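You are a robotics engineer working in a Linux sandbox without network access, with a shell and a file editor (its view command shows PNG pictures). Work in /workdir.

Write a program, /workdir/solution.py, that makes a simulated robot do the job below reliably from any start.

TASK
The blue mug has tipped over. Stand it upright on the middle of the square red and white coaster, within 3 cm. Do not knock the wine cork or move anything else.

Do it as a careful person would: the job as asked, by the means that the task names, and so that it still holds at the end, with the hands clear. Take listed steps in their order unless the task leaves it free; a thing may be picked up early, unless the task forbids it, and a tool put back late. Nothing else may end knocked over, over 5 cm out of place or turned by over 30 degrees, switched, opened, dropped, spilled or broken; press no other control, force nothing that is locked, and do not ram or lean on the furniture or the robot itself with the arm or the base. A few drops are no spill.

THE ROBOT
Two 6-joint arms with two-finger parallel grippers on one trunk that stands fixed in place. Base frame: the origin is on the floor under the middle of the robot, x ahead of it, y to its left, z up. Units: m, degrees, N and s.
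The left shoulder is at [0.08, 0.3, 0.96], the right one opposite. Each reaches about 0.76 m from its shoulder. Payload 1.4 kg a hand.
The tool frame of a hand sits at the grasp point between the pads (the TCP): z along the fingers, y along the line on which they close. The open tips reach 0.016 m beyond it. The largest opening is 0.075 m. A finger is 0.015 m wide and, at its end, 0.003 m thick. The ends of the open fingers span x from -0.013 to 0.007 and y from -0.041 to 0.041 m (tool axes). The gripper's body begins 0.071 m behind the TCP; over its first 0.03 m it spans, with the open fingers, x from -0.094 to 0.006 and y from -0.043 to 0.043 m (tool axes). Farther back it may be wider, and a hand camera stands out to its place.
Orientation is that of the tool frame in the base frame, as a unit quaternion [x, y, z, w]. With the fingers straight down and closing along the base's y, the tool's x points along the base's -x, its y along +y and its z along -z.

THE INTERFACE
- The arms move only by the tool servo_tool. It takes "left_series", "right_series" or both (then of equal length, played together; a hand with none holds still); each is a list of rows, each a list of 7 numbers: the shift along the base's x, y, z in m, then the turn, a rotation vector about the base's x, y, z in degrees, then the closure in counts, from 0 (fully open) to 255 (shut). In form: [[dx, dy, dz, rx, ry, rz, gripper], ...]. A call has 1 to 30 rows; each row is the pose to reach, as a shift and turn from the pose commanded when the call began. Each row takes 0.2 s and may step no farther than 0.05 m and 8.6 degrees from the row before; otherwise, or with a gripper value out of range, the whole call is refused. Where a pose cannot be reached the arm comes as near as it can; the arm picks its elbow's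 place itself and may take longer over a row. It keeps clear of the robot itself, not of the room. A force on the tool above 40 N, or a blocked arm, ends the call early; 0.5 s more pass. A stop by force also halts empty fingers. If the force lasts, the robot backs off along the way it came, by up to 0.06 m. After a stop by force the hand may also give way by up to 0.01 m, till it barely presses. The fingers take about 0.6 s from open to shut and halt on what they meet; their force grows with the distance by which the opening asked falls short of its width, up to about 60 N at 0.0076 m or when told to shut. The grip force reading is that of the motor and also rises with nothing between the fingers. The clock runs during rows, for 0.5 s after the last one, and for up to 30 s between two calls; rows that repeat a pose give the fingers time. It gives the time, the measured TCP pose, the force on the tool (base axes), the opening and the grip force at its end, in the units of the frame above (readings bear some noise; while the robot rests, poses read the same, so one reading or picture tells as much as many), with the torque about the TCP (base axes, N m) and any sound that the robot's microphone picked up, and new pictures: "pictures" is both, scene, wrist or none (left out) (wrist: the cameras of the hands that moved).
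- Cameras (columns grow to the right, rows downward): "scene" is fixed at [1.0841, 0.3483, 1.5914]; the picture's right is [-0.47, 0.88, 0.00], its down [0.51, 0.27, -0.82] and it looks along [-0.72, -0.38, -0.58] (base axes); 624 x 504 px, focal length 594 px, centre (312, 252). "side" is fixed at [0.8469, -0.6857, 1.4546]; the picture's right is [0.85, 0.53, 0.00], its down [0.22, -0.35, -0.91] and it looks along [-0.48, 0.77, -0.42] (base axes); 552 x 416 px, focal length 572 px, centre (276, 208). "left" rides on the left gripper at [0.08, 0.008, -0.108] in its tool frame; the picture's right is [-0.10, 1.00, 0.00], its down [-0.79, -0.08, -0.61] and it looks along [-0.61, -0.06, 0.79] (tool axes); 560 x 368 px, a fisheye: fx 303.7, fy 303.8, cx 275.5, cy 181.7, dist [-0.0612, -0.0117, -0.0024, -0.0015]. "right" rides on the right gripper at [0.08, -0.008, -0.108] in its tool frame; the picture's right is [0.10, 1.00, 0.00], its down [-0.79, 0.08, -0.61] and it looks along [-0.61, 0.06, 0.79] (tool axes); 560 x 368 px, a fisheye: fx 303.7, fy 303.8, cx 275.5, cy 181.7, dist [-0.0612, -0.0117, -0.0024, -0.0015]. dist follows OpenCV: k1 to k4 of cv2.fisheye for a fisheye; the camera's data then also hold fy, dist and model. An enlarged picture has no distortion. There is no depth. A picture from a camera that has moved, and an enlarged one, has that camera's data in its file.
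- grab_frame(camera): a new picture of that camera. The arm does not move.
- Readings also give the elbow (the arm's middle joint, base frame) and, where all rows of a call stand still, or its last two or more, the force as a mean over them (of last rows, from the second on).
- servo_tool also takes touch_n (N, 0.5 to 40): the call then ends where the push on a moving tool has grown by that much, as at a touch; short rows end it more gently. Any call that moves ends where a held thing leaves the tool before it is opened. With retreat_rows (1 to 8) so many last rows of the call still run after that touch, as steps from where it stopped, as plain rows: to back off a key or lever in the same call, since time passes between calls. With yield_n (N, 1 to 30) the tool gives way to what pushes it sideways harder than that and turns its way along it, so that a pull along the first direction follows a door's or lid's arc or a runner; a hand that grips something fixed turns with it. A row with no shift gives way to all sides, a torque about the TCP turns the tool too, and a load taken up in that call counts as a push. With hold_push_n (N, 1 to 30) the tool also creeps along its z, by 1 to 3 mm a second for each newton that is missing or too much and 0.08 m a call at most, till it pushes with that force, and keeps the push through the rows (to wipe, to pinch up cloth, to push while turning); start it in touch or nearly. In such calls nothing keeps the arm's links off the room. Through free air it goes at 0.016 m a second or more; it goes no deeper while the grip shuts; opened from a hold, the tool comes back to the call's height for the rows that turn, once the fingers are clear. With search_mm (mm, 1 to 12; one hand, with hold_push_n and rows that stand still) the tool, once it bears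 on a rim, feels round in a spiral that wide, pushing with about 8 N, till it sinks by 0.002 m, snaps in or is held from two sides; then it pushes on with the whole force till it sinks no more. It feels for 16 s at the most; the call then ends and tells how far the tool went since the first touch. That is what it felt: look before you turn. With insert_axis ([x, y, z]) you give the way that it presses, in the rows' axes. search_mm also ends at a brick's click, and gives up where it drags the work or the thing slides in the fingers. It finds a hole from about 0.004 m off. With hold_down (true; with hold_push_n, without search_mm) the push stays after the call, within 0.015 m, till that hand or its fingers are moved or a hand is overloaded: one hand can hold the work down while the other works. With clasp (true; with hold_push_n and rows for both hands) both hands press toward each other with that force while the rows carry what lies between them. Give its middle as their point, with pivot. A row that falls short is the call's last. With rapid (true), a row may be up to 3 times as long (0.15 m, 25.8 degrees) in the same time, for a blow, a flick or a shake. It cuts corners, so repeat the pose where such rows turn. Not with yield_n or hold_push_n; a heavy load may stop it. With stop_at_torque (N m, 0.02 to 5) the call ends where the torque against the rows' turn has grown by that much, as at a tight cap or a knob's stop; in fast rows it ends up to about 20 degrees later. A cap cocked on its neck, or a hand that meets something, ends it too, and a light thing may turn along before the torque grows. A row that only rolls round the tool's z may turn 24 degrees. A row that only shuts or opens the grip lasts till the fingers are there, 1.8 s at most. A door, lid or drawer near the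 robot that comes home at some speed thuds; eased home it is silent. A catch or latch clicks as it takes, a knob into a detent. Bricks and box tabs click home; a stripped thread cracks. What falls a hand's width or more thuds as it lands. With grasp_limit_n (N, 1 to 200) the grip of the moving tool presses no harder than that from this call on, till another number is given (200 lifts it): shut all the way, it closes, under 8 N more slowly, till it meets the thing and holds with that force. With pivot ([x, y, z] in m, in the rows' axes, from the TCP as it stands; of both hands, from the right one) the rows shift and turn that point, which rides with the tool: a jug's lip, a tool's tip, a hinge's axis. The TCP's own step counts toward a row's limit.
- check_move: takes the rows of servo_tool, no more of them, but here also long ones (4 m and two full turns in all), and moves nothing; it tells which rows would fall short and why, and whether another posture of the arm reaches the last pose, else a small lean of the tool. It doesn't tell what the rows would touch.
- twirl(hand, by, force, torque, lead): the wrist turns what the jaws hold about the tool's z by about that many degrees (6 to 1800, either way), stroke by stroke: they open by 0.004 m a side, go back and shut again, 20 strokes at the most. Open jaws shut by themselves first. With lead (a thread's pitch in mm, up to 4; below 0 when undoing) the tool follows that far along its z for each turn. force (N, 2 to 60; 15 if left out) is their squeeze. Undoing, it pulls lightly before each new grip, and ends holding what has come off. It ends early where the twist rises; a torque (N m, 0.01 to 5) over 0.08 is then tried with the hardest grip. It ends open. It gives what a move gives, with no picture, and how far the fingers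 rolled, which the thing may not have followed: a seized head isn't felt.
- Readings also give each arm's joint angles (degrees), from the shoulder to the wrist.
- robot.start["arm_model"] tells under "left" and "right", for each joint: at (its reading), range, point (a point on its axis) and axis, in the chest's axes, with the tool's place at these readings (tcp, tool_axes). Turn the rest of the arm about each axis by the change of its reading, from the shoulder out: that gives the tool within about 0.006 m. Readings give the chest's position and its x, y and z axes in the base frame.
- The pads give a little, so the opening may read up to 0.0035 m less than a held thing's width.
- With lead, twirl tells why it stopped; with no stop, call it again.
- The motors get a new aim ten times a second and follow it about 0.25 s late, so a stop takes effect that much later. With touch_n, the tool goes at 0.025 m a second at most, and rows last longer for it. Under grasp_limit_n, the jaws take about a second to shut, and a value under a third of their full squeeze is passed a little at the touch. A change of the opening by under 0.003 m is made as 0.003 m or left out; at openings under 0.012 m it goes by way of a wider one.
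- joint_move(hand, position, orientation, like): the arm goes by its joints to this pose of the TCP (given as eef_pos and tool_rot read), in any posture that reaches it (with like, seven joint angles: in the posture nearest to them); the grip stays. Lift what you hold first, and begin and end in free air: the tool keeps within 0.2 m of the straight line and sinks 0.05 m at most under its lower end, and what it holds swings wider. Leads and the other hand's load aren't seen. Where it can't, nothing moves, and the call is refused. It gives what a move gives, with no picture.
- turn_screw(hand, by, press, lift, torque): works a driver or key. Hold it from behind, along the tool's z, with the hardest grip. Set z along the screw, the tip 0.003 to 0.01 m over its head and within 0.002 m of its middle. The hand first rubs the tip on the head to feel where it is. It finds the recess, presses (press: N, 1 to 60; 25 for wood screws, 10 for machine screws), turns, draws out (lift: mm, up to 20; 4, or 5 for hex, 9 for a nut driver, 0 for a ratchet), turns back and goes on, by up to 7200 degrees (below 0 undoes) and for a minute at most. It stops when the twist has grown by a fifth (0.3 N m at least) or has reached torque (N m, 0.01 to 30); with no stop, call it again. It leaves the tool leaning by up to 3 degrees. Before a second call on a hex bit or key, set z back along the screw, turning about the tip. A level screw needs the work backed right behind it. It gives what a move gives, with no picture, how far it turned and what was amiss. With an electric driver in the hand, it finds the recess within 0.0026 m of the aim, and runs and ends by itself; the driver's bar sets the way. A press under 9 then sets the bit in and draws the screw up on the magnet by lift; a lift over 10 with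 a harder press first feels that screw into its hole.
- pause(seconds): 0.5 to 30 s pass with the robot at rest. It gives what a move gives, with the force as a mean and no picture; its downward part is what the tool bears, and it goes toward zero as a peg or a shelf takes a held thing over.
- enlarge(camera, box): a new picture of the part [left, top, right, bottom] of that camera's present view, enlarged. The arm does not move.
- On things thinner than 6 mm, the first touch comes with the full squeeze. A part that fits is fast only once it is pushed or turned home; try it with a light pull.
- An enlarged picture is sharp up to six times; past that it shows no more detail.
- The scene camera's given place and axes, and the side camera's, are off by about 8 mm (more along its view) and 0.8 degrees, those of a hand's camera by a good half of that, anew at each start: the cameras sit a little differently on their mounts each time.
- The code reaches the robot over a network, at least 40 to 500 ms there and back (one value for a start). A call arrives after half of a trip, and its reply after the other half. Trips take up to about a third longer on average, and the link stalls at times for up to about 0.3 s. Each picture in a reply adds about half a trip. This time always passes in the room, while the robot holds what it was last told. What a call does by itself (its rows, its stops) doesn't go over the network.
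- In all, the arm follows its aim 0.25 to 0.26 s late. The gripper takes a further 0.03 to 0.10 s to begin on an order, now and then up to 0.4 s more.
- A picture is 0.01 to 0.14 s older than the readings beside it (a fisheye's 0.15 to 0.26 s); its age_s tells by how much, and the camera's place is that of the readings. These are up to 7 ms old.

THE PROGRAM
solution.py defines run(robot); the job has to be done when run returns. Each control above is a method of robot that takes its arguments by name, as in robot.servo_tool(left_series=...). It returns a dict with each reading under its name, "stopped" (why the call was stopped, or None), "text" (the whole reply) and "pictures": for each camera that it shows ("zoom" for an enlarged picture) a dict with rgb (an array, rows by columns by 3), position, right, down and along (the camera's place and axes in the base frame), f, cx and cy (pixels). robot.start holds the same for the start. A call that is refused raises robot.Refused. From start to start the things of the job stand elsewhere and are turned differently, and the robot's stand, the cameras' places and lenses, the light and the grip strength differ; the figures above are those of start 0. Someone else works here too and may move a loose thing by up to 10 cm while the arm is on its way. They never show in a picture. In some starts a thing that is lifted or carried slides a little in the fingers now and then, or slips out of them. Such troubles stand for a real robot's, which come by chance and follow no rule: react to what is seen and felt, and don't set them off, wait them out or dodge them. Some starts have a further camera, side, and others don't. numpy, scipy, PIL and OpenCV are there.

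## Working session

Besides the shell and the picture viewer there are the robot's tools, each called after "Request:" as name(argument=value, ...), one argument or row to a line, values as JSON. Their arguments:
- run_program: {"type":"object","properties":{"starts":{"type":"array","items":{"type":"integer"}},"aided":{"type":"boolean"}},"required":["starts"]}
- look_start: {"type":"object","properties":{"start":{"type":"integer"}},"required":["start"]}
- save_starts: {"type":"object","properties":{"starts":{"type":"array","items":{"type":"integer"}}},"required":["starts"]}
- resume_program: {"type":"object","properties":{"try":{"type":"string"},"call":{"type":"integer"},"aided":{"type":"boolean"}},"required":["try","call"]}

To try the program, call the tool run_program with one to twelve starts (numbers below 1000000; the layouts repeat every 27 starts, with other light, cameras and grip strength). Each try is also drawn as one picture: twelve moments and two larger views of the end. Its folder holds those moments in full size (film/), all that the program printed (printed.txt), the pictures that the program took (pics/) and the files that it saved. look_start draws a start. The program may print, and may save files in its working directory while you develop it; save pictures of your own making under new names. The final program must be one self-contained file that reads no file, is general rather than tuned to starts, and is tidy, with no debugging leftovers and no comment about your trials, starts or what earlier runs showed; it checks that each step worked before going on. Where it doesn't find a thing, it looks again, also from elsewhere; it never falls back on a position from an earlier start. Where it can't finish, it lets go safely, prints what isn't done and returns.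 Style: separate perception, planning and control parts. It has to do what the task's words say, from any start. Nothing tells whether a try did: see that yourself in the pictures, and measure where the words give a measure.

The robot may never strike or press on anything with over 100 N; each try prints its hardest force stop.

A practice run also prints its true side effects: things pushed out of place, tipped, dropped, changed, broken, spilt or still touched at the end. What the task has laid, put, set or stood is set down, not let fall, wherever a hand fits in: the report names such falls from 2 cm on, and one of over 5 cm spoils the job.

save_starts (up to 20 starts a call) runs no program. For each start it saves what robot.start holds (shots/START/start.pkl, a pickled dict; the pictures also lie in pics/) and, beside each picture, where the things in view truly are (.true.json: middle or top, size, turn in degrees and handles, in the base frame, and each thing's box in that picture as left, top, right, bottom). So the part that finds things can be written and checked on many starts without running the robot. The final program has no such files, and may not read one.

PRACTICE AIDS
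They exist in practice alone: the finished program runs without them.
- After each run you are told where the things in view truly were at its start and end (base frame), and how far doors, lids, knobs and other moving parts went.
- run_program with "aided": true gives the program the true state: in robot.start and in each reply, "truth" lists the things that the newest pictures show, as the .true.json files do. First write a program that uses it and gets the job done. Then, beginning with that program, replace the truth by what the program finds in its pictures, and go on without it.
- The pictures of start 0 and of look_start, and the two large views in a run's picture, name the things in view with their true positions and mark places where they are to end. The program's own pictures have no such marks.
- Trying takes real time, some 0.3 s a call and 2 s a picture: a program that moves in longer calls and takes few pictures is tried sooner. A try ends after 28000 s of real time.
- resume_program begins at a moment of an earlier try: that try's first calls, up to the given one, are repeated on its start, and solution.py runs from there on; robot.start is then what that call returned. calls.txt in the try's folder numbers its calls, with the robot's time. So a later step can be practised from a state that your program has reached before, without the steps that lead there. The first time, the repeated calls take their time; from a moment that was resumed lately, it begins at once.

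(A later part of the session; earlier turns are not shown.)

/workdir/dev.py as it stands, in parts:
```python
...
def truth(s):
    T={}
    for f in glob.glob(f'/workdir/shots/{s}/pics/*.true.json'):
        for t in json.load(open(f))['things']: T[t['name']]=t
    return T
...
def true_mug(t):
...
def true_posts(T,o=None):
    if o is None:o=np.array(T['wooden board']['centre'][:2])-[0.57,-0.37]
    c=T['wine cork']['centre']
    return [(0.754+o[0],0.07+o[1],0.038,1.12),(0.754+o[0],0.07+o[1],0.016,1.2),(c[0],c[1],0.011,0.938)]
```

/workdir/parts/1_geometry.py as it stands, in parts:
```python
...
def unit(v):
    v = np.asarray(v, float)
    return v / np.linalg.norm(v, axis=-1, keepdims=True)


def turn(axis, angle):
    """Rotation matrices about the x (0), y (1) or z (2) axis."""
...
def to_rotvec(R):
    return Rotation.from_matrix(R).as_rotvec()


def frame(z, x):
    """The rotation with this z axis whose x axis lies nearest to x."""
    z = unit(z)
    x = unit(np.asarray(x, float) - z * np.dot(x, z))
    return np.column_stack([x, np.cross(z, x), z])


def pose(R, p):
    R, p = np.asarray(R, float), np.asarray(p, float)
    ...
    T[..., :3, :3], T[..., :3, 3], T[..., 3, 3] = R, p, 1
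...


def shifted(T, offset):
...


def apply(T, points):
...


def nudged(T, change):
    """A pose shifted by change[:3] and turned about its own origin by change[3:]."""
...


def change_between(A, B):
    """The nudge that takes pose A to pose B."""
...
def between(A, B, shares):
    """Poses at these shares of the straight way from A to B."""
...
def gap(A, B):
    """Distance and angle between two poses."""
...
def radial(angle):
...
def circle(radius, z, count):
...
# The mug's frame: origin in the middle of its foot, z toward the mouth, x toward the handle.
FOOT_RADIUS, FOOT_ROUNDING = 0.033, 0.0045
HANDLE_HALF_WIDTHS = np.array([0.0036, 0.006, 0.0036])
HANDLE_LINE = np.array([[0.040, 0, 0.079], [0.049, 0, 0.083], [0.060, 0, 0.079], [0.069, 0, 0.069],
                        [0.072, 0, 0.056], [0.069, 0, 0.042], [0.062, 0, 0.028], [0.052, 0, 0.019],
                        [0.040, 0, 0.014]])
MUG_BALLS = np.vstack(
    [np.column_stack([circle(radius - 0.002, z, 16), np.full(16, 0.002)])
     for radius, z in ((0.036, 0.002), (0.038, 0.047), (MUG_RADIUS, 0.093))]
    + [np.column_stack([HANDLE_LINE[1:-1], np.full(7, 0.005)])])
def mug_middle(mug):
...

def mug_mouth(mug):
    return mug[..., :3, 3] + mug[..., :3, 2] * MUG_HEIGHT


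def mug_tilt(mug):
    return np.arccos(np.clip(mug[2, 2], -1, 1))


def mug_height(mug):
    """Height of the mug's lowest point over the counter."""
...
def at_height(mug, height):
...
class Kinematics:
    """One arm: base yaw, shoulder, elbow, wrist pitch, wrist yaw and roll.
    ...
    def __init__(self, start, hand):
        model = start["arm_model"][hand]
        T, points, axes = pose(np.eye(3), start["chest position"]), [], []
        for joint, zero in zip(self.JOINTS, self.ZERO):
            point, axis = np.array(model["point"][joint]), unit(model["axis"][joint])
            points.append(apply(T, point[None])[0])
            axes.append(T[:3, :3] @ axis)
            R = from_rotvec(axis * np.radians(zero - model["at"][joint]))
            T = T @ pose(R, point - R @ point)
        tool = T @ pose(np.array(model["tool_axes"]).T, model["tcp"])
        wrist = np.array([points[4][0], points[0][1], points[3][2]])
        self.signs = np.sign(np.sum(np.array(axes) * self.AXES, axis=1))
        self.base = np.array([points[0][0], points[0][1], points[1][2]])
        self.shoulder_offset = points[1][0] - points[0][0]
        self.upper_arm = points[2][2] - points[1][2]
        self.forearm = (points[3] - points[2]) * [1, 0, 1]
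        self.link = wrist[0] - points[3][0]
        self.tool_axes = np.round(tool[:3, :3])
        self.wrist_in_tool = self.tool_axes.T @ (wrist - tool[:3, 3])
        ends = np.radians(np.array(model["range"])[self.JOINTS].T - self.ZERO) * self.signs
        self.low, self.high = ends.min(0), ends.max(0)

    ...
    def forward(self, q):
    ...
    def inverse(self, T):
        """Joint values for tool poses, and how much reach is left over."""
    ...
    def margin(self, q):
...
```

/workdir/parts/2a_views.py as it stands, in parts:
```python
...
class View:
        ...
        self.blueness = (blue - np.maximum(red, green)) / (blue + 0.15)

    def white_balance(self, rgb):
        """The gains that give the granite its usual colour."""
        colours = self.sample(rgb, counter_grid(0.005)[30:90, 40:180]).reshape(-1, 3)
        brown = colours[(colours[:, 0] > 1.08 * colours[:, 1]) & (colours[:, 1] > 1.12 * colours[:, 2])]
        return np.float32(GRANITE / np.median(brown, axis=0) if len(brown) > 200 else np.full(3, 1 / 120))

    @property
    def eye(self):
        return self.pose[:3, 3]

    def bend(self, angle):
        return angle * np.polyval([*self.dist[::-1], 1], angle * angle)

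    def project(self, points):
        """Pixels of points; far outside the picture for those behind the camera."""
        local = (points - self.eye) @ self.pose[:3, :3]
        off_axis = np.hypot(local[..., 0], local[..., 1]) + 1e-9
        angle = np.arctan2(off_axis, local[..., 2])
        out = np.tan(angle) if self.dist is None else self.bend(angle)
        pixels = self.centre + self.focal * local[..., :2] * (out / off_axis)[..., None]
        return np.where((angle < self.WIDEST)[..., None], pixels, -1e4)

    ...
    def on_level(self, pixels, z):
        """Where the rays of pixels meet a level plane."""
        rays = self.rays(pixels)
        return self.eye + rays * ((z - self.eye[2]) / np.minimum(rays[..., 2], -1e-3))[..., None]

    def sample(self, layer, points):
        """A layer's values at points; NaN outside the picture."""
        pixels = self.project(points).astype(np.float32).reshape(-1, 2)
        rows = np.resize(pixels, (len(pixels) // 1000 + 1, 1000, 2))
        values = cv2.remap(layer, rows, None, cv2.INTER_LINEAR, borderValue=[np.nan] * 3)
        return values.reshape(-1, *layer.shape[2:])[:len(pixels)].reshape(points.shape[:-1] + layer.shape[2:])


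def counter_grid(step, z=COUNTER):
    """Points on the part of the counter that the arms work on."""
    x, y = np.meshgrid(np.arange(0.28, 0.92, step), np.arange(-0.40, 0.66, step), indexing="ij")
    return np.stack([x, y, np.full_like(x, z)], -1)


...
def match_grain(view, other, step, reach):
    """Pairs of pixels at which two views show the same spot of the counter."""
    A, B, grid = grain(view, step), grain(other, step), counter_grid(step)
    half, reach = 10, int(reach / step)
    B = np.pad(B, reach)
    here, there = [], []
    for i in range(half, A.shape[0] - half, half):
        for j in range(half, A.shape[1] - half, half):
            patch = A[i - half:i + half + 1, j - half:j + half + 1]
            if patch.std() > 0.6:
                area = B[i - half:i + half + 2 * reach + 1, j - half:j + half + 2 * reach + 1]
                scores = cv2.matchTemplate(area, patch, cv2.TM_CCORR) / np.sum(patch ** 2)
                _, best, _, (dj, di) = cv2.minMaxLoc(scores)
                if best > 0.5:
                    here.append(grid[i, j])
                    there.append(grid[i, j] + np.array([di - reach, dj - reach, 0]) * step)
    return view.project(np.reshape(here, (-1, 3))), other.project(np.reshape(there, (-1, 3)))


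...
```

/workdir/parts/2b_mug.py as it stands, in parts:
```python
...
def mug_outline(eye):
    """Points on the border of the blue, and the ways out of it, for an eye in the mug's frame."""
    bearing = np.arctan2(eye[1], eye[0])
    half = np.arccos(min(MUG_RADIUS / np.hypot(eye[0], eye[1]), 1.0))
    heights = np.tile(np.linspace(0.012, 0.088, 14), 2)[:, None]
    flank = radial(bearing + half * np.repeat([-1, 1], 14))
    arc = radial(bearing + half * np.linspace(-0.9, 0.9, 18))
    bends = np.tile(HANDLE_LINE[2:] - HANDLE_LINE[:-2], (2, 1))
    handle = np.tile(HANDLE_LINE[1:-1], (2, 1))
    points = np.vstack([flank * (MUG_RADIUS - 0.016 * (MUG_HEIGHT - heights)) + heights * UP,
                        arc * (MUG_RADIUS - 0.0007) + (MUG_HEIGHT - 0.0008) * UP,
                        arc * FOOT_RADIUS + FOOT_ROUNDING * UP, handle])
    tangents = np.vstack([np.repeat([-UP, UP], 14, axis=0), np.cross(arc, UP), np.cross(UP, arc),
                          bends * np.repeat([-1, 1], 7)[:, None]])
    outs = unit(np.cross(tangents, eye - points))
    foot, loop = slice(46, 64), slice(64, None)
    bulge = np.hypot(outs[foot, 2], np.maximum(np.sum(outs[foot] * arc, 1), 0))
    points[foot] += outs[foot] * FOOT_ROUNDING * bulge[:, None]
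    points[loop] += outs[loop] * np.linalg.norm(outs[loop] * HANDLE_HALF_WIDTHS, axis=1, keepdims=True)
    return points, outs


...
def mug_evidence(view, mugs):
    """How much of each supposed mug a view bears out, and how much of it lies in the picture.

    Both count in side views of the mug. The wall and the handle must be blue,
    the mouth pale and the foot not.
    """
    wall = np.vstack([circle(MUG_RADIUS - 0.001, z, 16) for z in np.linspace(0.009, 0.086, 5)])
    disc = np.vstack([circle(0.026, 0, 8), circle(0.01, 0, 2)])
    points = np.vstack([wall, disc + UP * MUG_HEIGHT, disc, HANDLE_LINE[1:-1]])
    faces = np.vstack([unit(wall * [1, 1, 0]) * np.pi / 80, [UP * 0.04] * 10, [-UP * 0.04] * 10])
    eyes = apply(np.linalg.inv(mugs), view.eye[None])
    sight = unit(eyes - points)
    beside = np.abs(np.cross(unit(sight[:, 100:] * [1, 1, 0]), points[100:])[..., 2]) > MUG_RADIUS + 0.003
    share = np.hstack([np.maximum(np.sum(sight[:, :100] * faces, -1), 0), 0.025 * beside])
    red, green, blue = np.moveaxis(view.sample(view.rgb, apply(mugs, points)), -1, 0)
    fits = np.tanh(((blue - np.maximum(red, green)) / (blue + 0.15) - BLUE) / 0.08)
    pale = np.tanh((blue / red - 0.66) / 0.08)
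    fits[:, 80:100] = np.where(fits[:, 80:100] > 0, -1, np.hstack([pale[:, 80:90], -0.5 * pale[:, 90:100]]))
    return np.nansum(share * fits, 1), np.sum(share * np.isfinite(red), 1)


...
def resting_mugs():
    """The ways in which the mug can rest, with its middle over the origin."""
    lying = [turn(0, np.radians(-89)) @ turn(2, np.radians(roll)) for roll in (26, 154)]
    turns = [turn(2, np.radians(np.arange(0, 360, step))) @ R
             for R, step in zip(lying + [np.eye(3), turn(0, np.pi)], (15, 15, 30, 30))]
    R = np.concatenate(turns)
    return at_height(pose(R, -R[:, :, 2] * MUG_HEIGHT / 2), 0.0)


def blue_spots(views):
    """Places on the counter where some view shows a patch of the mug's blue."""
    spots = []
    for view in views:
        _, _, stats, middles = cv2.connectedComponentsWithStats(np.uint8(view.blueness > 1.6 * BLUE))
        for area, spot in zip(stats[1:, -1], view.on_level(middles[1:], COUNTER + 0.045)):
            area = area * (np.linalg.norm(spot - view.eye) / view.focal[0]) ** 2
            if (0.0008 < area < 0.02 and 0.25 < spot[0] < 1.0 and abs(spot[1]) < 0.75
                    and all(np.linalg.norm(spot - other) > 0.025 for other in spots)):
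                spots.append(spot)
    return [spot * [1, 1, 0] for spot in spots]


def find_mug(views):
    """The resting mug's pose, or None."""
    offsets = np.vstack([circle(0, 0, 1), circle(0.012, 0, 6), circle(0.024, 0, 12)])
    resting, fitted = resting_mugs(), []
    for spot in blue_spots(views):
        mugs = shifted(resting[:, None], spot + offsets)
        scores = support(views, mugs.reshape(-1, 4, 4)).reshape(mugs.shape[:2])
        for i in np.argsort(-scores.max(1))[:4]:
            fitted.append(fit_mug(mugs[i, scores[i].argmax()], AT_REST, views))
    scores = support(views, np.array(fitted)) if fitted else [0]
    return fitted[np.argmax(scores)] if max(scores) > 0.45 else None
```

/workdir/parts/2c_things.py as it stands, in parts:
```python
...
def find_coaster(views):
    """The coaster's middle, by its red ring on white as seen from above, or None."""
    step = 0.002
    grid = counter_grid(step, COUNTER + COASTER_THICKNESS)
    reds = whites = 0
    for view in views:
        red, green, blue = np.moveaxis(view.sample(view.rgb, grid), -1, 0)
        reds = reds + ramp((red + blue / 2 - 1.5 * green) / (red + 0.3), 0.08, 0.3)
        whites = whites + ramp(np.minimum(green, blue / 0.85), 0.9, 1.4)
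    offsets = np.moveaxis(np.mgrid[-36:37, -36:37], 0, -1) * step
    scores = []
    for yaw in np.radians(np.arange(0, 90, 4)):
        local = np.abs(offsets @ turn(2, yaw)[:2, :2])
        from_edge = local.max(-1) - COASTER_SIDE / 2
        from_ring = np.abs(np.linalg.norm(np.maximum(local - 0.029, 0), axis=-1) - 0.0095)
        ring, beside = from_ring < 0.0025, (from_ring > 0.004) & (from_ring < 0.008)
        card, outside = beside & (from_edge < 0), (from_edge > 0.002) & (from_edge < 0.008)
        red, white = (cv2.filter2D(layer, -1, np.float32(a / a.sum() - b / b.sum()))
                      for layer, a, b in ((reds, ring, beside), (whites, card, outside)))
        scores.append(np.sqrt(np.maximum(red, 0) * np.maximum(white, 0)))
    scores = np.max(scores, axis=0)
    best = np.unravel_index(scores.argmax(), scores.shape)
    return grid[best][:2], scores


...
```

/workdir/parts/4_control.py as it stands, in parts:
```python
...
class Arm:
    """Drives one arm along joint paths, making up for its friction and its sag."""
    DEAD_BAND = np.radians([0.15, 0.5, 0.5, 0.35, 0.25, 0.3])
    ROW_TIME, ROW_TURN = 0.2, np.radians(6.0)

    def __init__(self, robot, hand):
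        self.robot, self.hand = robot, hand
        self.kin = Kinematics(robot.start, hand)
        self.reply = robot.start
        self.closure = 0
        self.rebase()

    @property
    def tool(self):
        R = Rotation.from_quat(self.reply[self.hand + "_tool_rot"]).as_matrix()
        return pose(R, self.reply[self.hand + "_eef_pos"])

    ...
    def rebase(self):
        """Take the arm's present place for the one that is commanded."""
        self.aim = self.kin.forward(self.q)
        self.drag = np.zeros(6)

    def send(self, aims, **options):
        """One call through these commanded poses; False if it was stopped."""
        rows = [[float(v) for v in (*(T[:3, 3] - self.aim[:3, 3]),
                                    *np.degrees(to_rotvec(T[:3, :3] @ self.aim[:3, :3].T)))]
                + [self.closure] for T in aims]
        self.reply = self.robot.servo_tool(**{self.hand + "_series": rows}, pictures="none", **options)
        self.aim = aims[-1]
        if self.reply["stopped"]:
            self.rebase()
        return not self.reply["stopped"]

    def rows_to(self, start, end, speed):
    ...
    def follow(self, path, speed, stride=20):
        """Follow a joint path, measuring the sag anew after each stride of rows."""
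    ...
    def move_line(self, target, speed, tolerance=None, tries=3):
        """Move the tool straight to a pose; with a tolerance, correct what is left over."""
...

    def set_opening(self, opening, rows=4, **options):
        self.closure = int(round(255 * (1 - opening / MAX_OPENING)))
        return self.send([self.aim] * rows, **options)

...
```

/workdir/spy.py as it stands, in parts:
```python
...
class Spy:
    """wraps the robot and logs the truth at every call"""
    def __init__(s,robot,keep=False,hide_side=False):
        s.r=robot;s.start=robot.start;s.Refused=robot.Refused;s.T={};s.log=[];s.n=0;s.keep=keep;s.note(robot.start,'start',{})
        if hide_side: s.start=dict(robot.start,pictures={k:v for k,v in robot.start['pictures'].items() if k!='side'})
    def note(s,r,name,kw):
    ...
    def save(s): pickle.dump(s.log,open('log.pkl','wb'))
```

View /workdir/v/a.png

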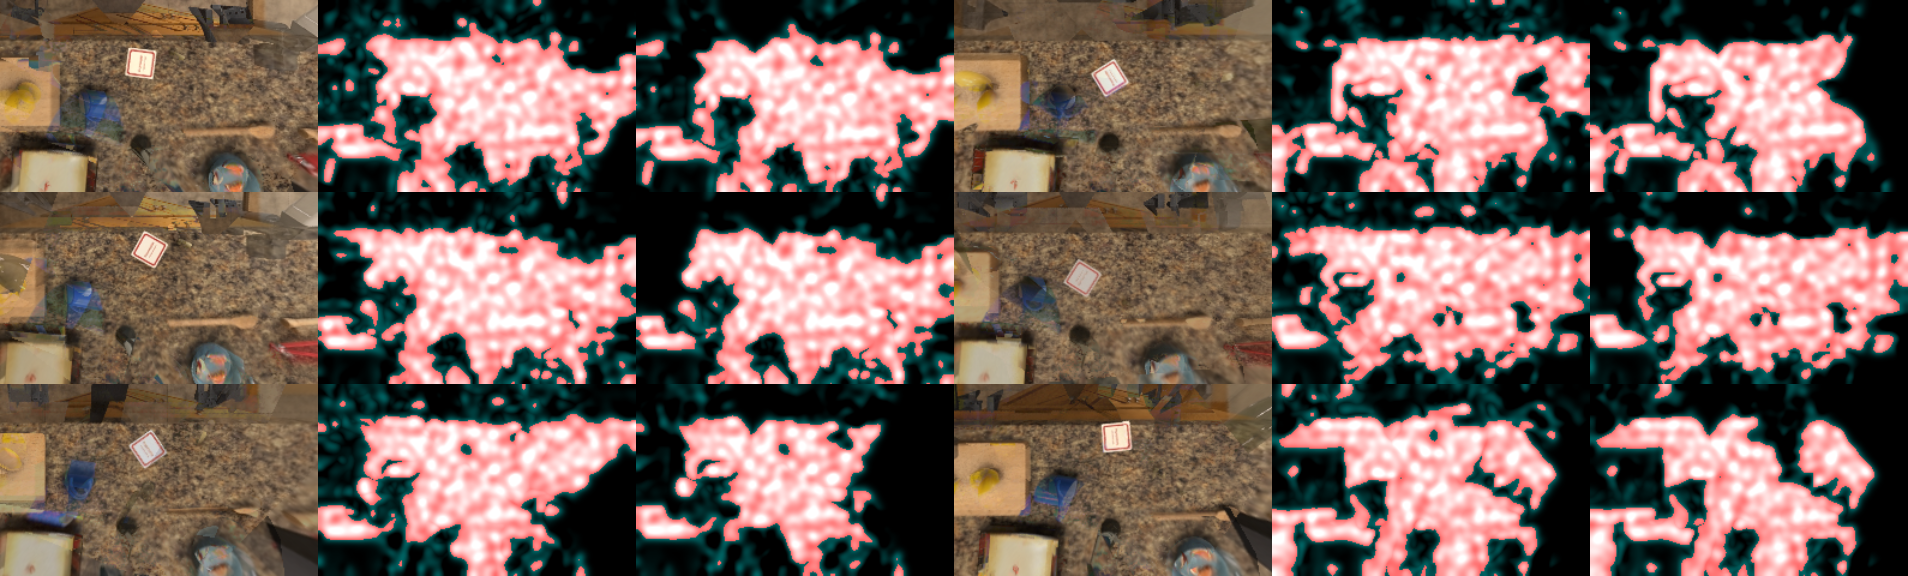

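```bash
cd /workdir && mkdir -p old && cp -r parts old/parts_ctx2a && rm parts/2a_views.py parts/2b_mug.py parts/2c_things.py && cat > parts/0_head.py <<'EOF'
"""Stand the tipped blue mug upright on the middle of the red and white coaster.

The mug is wider than the jaws, so a hand pinches its wall at the rim, turns it
upright low over the counter and sets it down. The other hand's camera and the
fixed cameras watch. Units are metres and radians, in the base frame.
"""
from copy import copy
from dataclasses import dataclass
from itertools import combinations

import cv2
import numpy as np
from scipy.optimize import least_squares
from scipy.spatial.transform import Rotation

COUNTER = 0.90
MUG_RADIUS, MUG_HEIGHT = 0.039, 0.095
COASTER_SIDE, COASTER_THICKNESS = 0.094, 0.002
CORK_RADIUS, CORK_HEIGHT = 0.011, 0.038
BOTTLE_RADIUS, BOTTLE_SHOULDER, BOTTLE_NECK, BOTTLE_HEIGHT = 0.038, 0.22, 0.016, 0.30
MAX_OPENING, FINGERTIP = 0.075, 0.016
HANDS = ("left", "right")
UP = np.array([0.0, 0.0, 1.0])
EOF
cat > parts/2_perception.py <<'EOF'
# ======================================================================
# Perception
# ======================================================================

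GRANITE = np.array([1.0, 0.8, 0.6])
BLUE = 0.13
MAP_CORNER, MAP_SIZE, MAP_STEP = np.array([0.28, -0.40]), np.array([0.64, 1.06]), 0.004

# How far a pose may be off before it is fitted: three shifts and three turns.
AT_REST = np.array([0.02, 0.02, 0.002, 0.03, 0.03, 0.3])
KNOWN = np.repeat([0.001, 0.01], 3)
IN_HAND = np.repeat([0.012, 0.1], 3)
HAND_READING = np.repeat([0.008, 0.035], 3)


def counter_grid(step=MAP_STEP, z=COUNTER):
    """Points on the part of the counter that the arms work on."""
    xy = MAP_CORNER + np.moveaxis(np.indices(np.round(MAP_SIZE / step).astype(int)), 0, -1) * step
    return np.dstack([xy, np.full(xy.shape[:2], z)])


def ramp(value, low, high):
    return np.clip((np.nan_to_num(value, nan=low) - low) / (high - low), 0, 1)


def blueness(red, green, blue):
    return (blue - np.maximum(red, green)) / (blue + 0.15)


class View:
    """A white-balanced picture with the pose of its camera (x right, y down, z along).

    It takes over the balance and the pose correction of the view that it is like.
    """
    WIDEST = np.radians(66)

    def __init__(self, picture, like=None):
        rgb = picture["rgb"].astype(np.float32) + 2
        self.focal = np.array([picture["f"], picture.get("fy", picture["f"])])
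        self.centre = np.array([picture["cx"], picture["cy"]]) - 0.5
        self.dist = picture["dist"] if picture.get("model") == "fisheye" else None
        self.read = pose(frame(picture["along"], picture["right"]), picture["position"])
        self.pose = self.read if like is None else like.pose @ np.linalg.inv(like.read) @ self.read
        self.gain = self.white_balance(rgb) if like is None else like.gain
        self.rgb = rgb * self.gain
        self.blueness = blueness(*cv2.split(self.rgb))

    def white_balance(self, rgb):
        """The gains that give the granite its usual colour."""
        colours = self.sample(rgb, counter_grid()[40:110, 50:220]).reshape(-1, 3)
        brown = colours[(colours[:, 0] > 1.08 * colours[:, 1]) & (colours[:, 1] > 1.12 * colours[:, 2])]
        return np.float32(GRANITE / np.median(brown, axis=0) if len(brown) > 200 else np.full(3, 1 / 120))

    @property
    def eye(self):
        return self.pose[:3, 3]

    def bend(self, angle):
        return angle * np.polyval([*self.dist[::-1], 1], angle * angle)

    def project(self, points):
        """Pixels of points; far outside the picture for those behind the camera."""
        local = (points - self.eye) @ self.pose[:3, :3]
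        off_axis = np.hypot(local[..., 0], local[..., 1]) + 1e-9
        angle = np.arctan2(off_axis, local[..., 2])
        out = np.tan(angle) if self.dist is None else self.bend(angle)
        pixels = self.centre + self.focal * local[..., :2] * (out / off_axis)[..., None]
        return np.where((angle < self.WIDEST)[..., None], pixels, -1e4)

    def rays(self, pixels):
        flat = (pixels - self.centre) / self.focal
        out = np.linalg.norm(flat, axis=-1, keepdims=True) + 1e-9
        angles = np.linspace(0, self.WIDEST, 200)
        angle = np.arctan(out) if self.dist is None else np.interp(out, self.bend(angles), angles)
        return np.concatenate([flat / out * np.sin(angle), np.cos(angle)], -1) @ self.pose[:3, :3].T

    def on_level(self, pixels, z):
        """Where the rays of pixels meet a level plane."""
        rays = self.rays(pixels)
        return self.eye + rays * ((z - self.eye[2]) / np.minimum(rays[..., 2], -1e-3))[..., None]

    def sample(self, layer, points):
        """A layer's values at points; NaN outside the picture."""
        pixels = self.project(points).astype(np.float32).reshape(-1, 2)
        rows = np.resize(pixels, (len(pixels) // 1000 + 1, 1000, 2))
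        values = cv2.remap(layer, rows, None, cv2.INTER_LINEAR, borderValue=[np.nan] * 3)
        channels = layer.shape[2:]
        return values.reshape(-1, *channels)[:len(pixels)].reshape(points.shape[:-1] + channels)


# ---- Bringing the views into one frame by the counter's speckle ----

def speckle(view):
    """The counter's pattern as seen from straight above."""
    light = np.log(view.sample(view.rgb.sum(2), counter_grid(MAP_STEP / 2) - [MAP_STEP / 4, MAP_STEP / 4, 0]))
    light = cv2.resize(light, None, fx=0.5, fy=0.5, interpolation=cv2.INTER_AREA)
    detail = np.nan_to_num(cv2.GaussianBlur(light, (0, 0), 0.7) - cv2.GaussianBlur(light, (0, 0), 2.5))
    return detail / np.sqrt(cv2.GaussianBlur(detail ** 2, (0, 0), 4.0) + 0.03 ** 2)


def match_speckle(view, other, reach):
    """Pairs of pixels at which two views show the same spot of the counter."""
    half, reach, grid = 8, int(reach / MAP_STEP), counter_grid()
    A, B = speckle(view), np.pad(speckle(other), reach)
    here, there = [], []
    for i in range(half, A.shape[0] - half, half):
        for j in range(half, A.shape[1] - half, half):
            patch = A[i - half:i + half + 1, j - half:j + half + 1]
            if patch.std() > 0.6:
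                area = B[i - half:i + half + 2 * reach + 1, j - half:j + half + 2 * reach + 1]
                scores = cv2.matchTemplate(area, patch, cv2.TM_CCORR) / np.sum(patch ** 2)
                _, best, _, (dj, di) = cv2.minMaxLoc(scores)
                if best > 0.5 and 0 < min(di, dj) and max(di, dj) < 2 * reach:
                    peak = np.maximum(scores[di - 1:di + 2, dj - 1:dj + 2] - best / 2, 0)
                    shift = np.array([di, dj]) - reach + np.array([peak.sum(1), peak.sum(0)]) @ [-1, 0, 1] / peak.sum()
                    here.append(grid[i, j])
                    there.append(grid[i, j] + np.append(shift, 0) * MAP_STEP)
    return view.project(np.reshape(here, (-1, 3))), other.project(np.reshape(there, (-1, 3)))


def swing_into_place(view, others):
    """Turn a view about its camera so that most of the speckle agrees with the other views."""
    pairs = [(other, *match_speckle(view, other, 0.10)) for other in others]
    rays = np.vstack([view.rays(here) for _, here, _ in pairs])
    aims = np.vstack([unit(other.on_level(there, COUNTER) - view.eye) for other, _, there in pairs])
    agreed, rng = np.zeros(len(rays), bool), np.random.default_rng(0)
    for _ in range(300 if len(rays) >= 10 else 0):
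        pick = rng.choice(len(rays), 3, replace=False)
        swing = best_turn(rays[pick], aims[pick])
        close = np.linalg.norm(rays @ swing.T - aims, axis=1) < 0.02
        if np.trace(swing) > 1 + 2 * np.cos(np.radians(14)) and close.sum() > agreed.sum():
            agreed = close
    if agreed.sum() >= 10:
        view.pose = pose(best_turn(rays[agreed], aims[agreed]) @ view.pose[:3, :3], view.eye)


def adjust(views, reach):
    """Move the views, within their doubt, until they agree; gives each one's count of matches."""
    pairs = [(a, b, *match_speckle(a, b, reach)) for a, b in combinations(views, 2)]
    doubt = np.concatenate([np.repeat([0.008, 0.012 if view.dist is None else 0.05], 3) for view in views])

    def misses(changes):
        for view, change in zip(views, changes.reshape(-1, 6)):
            view.pose = nudged(view.read, change)
        return [np.clip(b.project(a.on_level(here, COUNTER)) - there, -50, 50) for a, b, here, there in pairs]

    def errors(changes):
        miss = np.vstack(misses(changes))
        return np.r_[(miss / np.sqrt(1 + np.sum(miss ** 2, 1, keepdims=True) / 4)).ravel(), changes / doubt]

    start = np.concatenate([change_between(view.read, view.pose) for view in views])
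    left_over = misses(least_squares(errors, start, x_scale=doubt, max_nfev=30).x)
    return [sum(np.sum(np.linalg.norm(miss, axis=1) < 1.5)
                for miss, pair in zip(left_over, pairs) if view in pair[:2]) for view in views]


def register(views):
    """Correct the poses of views by name; gives those that could be brought to agree."""
    every = list(views.values())
    for i in range(1, len(every)):
        swing_into_place(every[i], every[:i])
    for reach in (0.04, 0.02, 0.012):
        matches = adjust(every, reach)
    return {name: view for (name, view), count in zip(views.items(), matches) if count >= 25}


def bare_counter(views):
    """For each map point, the share of a mug's footprint where two views see the counter itself."""
    agreement = [cv2.GaussianBlur(a * b, (0, 0), 3.5) for a, b in combinations(map(speckle, views), 2)]
    return cv2.blur(np.float32(np.max(agreement, axis=0) > 0.4), (25, 25))


# ---- The mug ----

def beside_body(points, eyes):
    """Whether points of the mug's frame are seen clear of its body."""
    sight = unit((eyes - points) * [1, 1, 0])
    return np.abs(np.cross(sight, points)[..., 2]) > MUG_RADIUS + 0.004


def mug_outline(eye):
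    """Points on the border of the blue, and the ways out of it, for an eye in the mug's frame."""
    bearing = np.arctan2(eye[1], eye[0])
    half = np.arccos(min(MUG_RADIUS / np.hypot(eye[0], eye[1]), 1.0))
    heights = np.tile(np.linspace(0.012, 0.088, 14), 2)[:, None]
    flank = radial(bearing + half * np.repeat([-1, 1], 14))
    arc = radial(bearing + half * np.linspace(-0.9, 0.9, 18))

    wall = flank * (MUG_RADIUS - MUG_TAPER * (MUG_HEIGHT - heights)) + heights * UP
    rim = arc * (MUG_RADIUS - 0.0007) + (MUG_HEIGHT - 0.0008) * UP
    rim_out = unit(np.cross(np.cross(arc, UP), eye - rim))

    foot = arc * FOOT_RADIUS + FOOT_ROUNDING * UP
    foot_out = unit(np.cross(np.cross(UP, arc), eye - foot))
    bulge = np.hypot(foot_out[:, 2], np.maximum(np.sum(foot_out * arc, 1), 0))
    foot = foot + foot_out * FOOT_ROUNDING * bulge[:, None]

    loop = HANDLE_LINE[1:-1]
    loop_out = unit(np.cross(HANDLE_LINE[2:] - HANDLE_LINE[:-2], eye - loop))
    loop, loop_out = np.vstack([loop, loop]), np.vstack([loop_out, -loop_out])
    loop = loop + loop_out * np.linalg.norm(loop_out * HANDLE_HALF_WIDTHS, axis=1, keepdims=True)
    clear = beside_body(loop, eye)
    return np.vstack([wall, rim, foot, loop[clear]]), np.vstack([flank, rim_out, foot_out, loop_out[clear]])


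def measure_outline(view, mug, reach):
    """Outline points, their ways out, how far out the blue truly ends, and the noise of that."""
    points, outs = mug_outline(apply(np.linalg.inv(mug), view.eye[None])[0])
    points, outs = apply(mug, points), outs @ mug[:3, :3].T
    pixel = np.linalg.norm(points.mean(0) - view.eye) / view.focal[0]
    steps = np.linspace(-1, 1, 61) * (reach + 2 * pixel)
    blue = view.sample(view.blueness, points[:, None] + steps[:, None] * outs[:, None]) - BLUE
    inner, outer = blue[:, :-1], blue[:, 1:]
    ends = np.where((inner > 0) & (outer <= 0),
                    steps[:-1] + (steps[1] - steps[0]) * inner / np.maximum(inner - outer, 1e-6), np.inf)
    ends = ends[np.arange(len(ends)), np.abs(ends).argmin(1)]
    seen = np.isfinite(ends)
    return points[seen], outs[seen], ends[seen], np.hypot(0.6 * pixel, 0.0006)


def fit_mug(guess, doubt, views, own=None):
    """The mug's pose that fits its outlines best. The working hand's own view is moved to fit too."""
    middle, weights = pose(guess[:3, :3], mug_middle(guess)), 1 / np.r_[doubt, HAND_READING] ** 2
    to_foot = pose(np.eye(3), -UP * MUG_HEIGHT / 2)
    camera = own.pose if own else None
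    change = np.zeros(12)
    for reach in (0.024, 0.018, 0.012, 0.008, 0.005, 0.004, 0.003, 0.003):
        normal, pull = np.diag(weights), -weights * change
        now = nudged(middle, change[:6])
        for view in views + [own] if own else views:
            points, outs, ends, noise = measure_outline(view, now @ to_foot, reach)
            by_mug, by_camera = (np.hstack([outs, np.cross(points - origin, outs)])
                                 for origin in (now[:3, 3], view.eye))
            J = np.hstack([by_mug, -by_camera * (view is own)])
            trust = 0.25 / noise ** 2 / (1 + (ends / (0.4 * reach + noise)) ** 2) ** 2
            normal, pull = normal + (J.T * trust) @ J, pull + (J.T * trust) @ ends
        change += np.linalg.solve(normal, pull)
        if own:
            own.pose = nudged(camera, change[6:])
    return nudged(middle, change[:6]) @ to_foot


def mug_evidence(view, mugs):
    """How much of each supposed mug a view bears out, and how much of it lies in the picture.

    Both count in side views of the mug. The wall and the handle must be blue,
    the mouth pale and the foot neither.
    """
    wall = np.vstack([circle(MUG_RADIUS - 0.001, z, 16) for z in np.linspace(0.009, 0.086, 5)])
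    disc = np.vstack([circle(0.026, 0, 8), circle(0.01, 0, 2)])
    body, loop = np.vstack([wall, disc + UP * MUG_HEIGHT, disc]), HANDLE_LINE[1:-1]
    faces = np.vstack([unit(wall * [1, 1, 0]) * np.pi / len(wall), [UP * 0.04] * 10, [-UP * 0.04] * 10])
    paleness = np.repeat([0, 1, -0.5, 0], [len(wall), 10, 10, len(loop)])
    eyes = apply(np.linalg.inv(mugs), view.eye[None])
    share = np.hstack([np.maximum(np.sum(unit(eyes - body) * faces, -1), 0), 0.025 * beside_body(loop, eyes)])
    red, green, blue = np.moveaxis(view.sample(view.rgb, apply(mugs, np.vstack([body, loop]))), -1, 0)
    is_blue = np.tanh((blueness(red, green, blue) - BLUE) / 0.08)
    is_pale = np.tanh((blue / red - 0.66) / 0.08)
    fits = np.where(paleness == 0, is_blue, np.where(is_blue > 0, -1, paleness * is_pale))
    return np.nansum(share * fits, 1), np.sum(share * np.isfinite(red), 1)


def support(views, mugs):
    """The evidence of all views; one in which the mug is hidden counts as none."""
    return sum(np.maximum(mug_evidence(view, np.asarray(mugs))[0], 0) for view in views)


def shows_mug(view, mug):
    evidence, in_picture = np.ravel(mug_evidence(view, mug[None]))
    return in_picture > 0.12 and evidence > 0.55 * in_picture


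def resting_mugs():
    """The ways in which the mug can rest, with its middle over the origin."""
    lying = [turn(0, MUG_TAPER - np.pi / 2) @ turn(2, roll) for roll in (HANDLE_DROOP, np.pi - HANDLE_DROOP)]
    R = np.concatenate([turn(2, np.radians(np.arange(0, 360, step))) @ rest
                        for rest, step in zip(lying + [np.eye(3), turn(0, np.pi)], (15, 15, 30, 30))])
    return at_height(pose(R, -R[:, :, 2] * MUG_HEIGHT / 2), 0.0)


def blue_spots(views):
    """Places on the counter where some view shows a patch of the mug's blue."""
    spots = []
    for view in views:
        _, _, stats, middles = cv2.connectedComponentsWithStats(np.uint8(view.blueness > 1.6 * BLUE))
        for pixels, spot in zip(stats[1:, cv2.CC_STAT_AREA], view.on_level(middles[1:], COUNTER + 0.045)):
            area = pixels * (np.linalg.norm(spot - view.eye) / view.focal[0]) ** 2
            on_map = np.all(np.abs(spot[:2] - MAP_CORNER - MAP_SIZE / 2) < MAP_SIZE / 2)
            if 0.0008 < area < 0.02 and on_map and all(np.linalg.norm(spot - s) > 0.025 for s in spots):
                spots.append(spot)
    return [spot * [1, 1, 0] for spot in spots]


def find_mug(views):
    """The resting mug's pose, or None."""
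    offsets = np.vstack([circle(0, 0, 1), circle(0.012, 0, 6), circle(0.024, 0, 12)])
    resting, fitted = resting_mugs(), []
    for spot in blue_spots(views):
        mugs = shifted(resting[:, None], spot + offsets)
        scores = support(views, mugs.reshape(-1, 4, 4)).reshape(mugs.shape[:2])
        for i in np.argsort(-scores.max(1))[:5]:
            fitted.append(fit_mug(mugs[i, scores[i].argmax()], AT_REST, views))
    scores = support(views, fitted) if fitted else [0]
    return fitted[np.argmax(scores)] if max(scores) > 0.5 else None


def find_held_mug(guess, views, own):
    """The held mug's pose, also if it has slid down the fingers, and the hand's view moved to fit."""
    fits = []
    for slide in (0.0, 0.018):
        moved = copy(own)
        mug = fit_mug(shifted(guess, -slide * guess[:3, 2]), IN_HAND, views, moved)
        fits.append((support(views + [moved], [mug])[0] - 3 * slide, mug, moved))
    return max(fits, key=lambda fit: fit[0])[1:]


# ---- The coaster and what stands in the way ----

def find_coaster(views):
    """The coaster's middle, by its red ring on white as seen from above, or None."""
    step = 0.002
    grid = counter_grid(step, COUNTER + COASTER_THICKNESS)
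    reds = whites = 0
    for view in views:
        red, green, blue = np.moveaxis(view.sample(view.rgb, grid), -1, 0)
        reds = reds + ramp((red + blue / 2 - 1.5 * green) / (red + 0.3), 0.08, 0.3)
        whites = whites + ramp(np.minimum(green, blue / 0.85), 0.9, 1.4)
    offsets = np.moveaxis(np.mgrid[-36:37, -36:37], 0, -1) * step
    scores = 0
    for yaw in np.radians(np.arange(0, 90, 5)):
        local = np.abs(offsets @ turn(2, yaw)[:2, :2])
        from_edge = local.max(-1) - COASTER_SIDE / 2
        from_ring = np.abs(np.linalg.norm(np.maximum(local - 0.029, 0), axis=-1) - 0.0095)
        ring, beside = from_ring < 0.0025, (from_ring > 0.004) & (from_ring < 0.008)
        card, outside = beside & (from_edge < 0), (from_edge > 0.002) & (from_edge < 0.008)
        red, white = (np.maximum(cv2.filter2D(layer, -1, np.float32(a / a.sum() - b / b.sum())), 0)
                      for layer, a, b in ((reds, ring, beside), (whites, card, outside)))
        scores = np.maximum(scores, np.sqrt(red * white))
    best = np.unravel_index(scores.argmax(), scores.shape)
    return grid[best][:2] if scores[best] > 0.5 else None


def find_uprights(views, colour, radius, levels, top):
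    """The likeliest places at which a round thing of this colour stands out from its surroundings."""
    grid, scores = counter_grid(), 0
    across, beyond = radius * np.array([-0.6, 0, 0.6]), radius + 0.008
    for view in views:
        layer = cv2.GaussianBlur(colour(*cv2.split(view.rgb)), (0, 0), 0.7)
        away = unit((grid - view.eye) * [1, 1, 0])
        aside = np.cross(away, UP)
        body, *around = (
            np.nan_to_num(view.sample(layer, np.array(
                [grid + aside * side + away * depth + UP * z for side in sides for z in heights]))).mean(0)
            for sides, heights, depth in ((across, levels, 0), ([-beyond], levels, 0), ([beyond], levels, 0),
                                          (across, [-0.004], -beyond), (across, [top + 0.004], beyond)))
        scores = scores + np.maximum(body - np.max(around, axis=0), 0)
    window = np.ones((2 * int(2 * beyond / MAP_STEP) + 1,) * 2)
    peaks = (scores >= cv2.dilate(scores, window)) & (scores > max(0.75 * scores.max(), 0.3 * len(views)))
    return grid[peaks][:, :2]


def find_corks(views):
    """The cork, and whatever looks as much like it, as posts (x, y, radius, top)."""
    def cream(red, green, blue):
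        return (ramp(green, 0.6, 1.0) * ramp(green / red, 0.80, 0.85)
                * ramp(-np.abs(blue / green - 0.68), -0.2, -0.12))

    places = find_uprights(views, cream, CORK_RADIUS, (0.008, 0.019, 0.03), CORK_HEIGHT)
    return [(x, y, CORK_RADIUS, COUNTER + CORK_HEIGHT) for x, y in places]


def find_bottles(views):
    """The wine bottle as posts (x, y, radius, top)."""
    def olive(red, green, blue):
        return ramp(green / red, 0.84, 0.92) * ramp(-blue / green, -0.85, -0.72) * ramp(-green, -0.9, -0.6)

    places = find_uprights(views, olive, BOTTLE_RADIUS, np.linspace(0.015, 0.19, 6), BOTTLE_HEIGHT)
    return [(x, y, radius, COUNTER + top) for x, y in places
            for radius, top in ((BOTTLE_RADIUS, BOTTLE_SHOULDER), (BOTTLE_NECK, BOTTLE_HEIGHT))]


@dataclass
class Layout:
    """What has been seen on the counter."""
    mug: np.ndarray
    coaster: np.ndarray
    corks: list
    bottles: list
    bare: np.ndarray

    @property
    def posts(self):
        return self.corks + self.bottles

    def bareness(self, points):
        cells = np.clip(((points[..., :2] - MAP_CORNER) / MAP_STEP).astype(int), 0, np.array(self.bare.shape) - 1)
        return self.bare[cells[..., 0], cells[..., 1]]

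    def refresh(self, views):
        """Take note of a moved coaster or cork; True if there was one."""
        coaster = find_coaster(views)
        moved = coaster is not None and np.linalg.norm(coaster - self.coaster) > 0.008
        if moved:
            self.coaster = coaster
        corks = [new for new in find_corks(views)
                 if all(np.linalg.norm(np.subtract(new, old)) > 0.025 for old in self.corks)]
        self.corks += corks
        return moved or bool(corks)


class Eyes:
    """The robot's cameras, with the corrections that the latest survey gave them."""

    def __init__(self, robot):
        self.robot = robot
        self.fixed = [name for name in robot.start["pictures"] if name not in HANDS]
        self.known, self.steady = {}, []

    def first_glance(self):
        """Roughly where the start's pictures show the mug and the coaster."""
        views = [View(self.robot.start["pictures"][name]) for name in self.fixed]
        mug = find_mug(views)
        places = [None if mug is None else mug_middle(mug)[:2], find_coaster(views)]
        return [place for place in places if place is not None]

    def picture(self, camera):
        return self.robot.grab_frame(camera=camera)["pictures"][camera]

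    def survey(self):
        """The layout as all cameras show it, or None if the mug or the coaster isn't seen."""
        self.known = {name: View(self.picture(name)) for name in (*self.fixed, *HANDS)}
        self.steady = register(self.known)
        views = list(self.steady.values())
        if len(views) < 2:
            return None
        mug, coaster = find_mug(views), find_coaster(views)
        if mug is None or coaster is None:
            return None
        return Layout(mug, coaster, find_corks(views), find_bottles(views), bare_counter(views))

    def watch(self, working):
        """New views of the cameras that have kept still since the survey."""
        return [View(self.picture(name), self.known[name]) for name in self.steady if name != working]

    def own_view(self, arm):
        """A new view of the working hand's camera, placed where the hand is thought to be."""
        view = View(self.picture(arm.hand), self.known[arm.hand])
        view.pose = arm.tool @ np.linalg.inv(arm.reading) @ view.read
        return view
EOF
python3 - <<'EOF'
p='/workdir/parts/1_geometry.py';s=open(p).read()
s=s.replace("FOOT_RADIUS, FOOT_ROUNDING = 0.033, 0.0045\n","MUG_TAPER, FOOT_RADIUS, FOOT_ROUNDING = 0.016, 0.033, 0.0045\nHANDLE_DROOP = np.radians(26)\n")
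s=s.replace('''def frame(z, x):''','''def best_turn(vectors, targets):
    """The rotation that takes vectors nearest to their targets."""
    U, _, V = np.linalg.svd(targets.T @ vectors)
    return U @ np.diag([1, 1, np.linalg.det(U @ V)]) @ V


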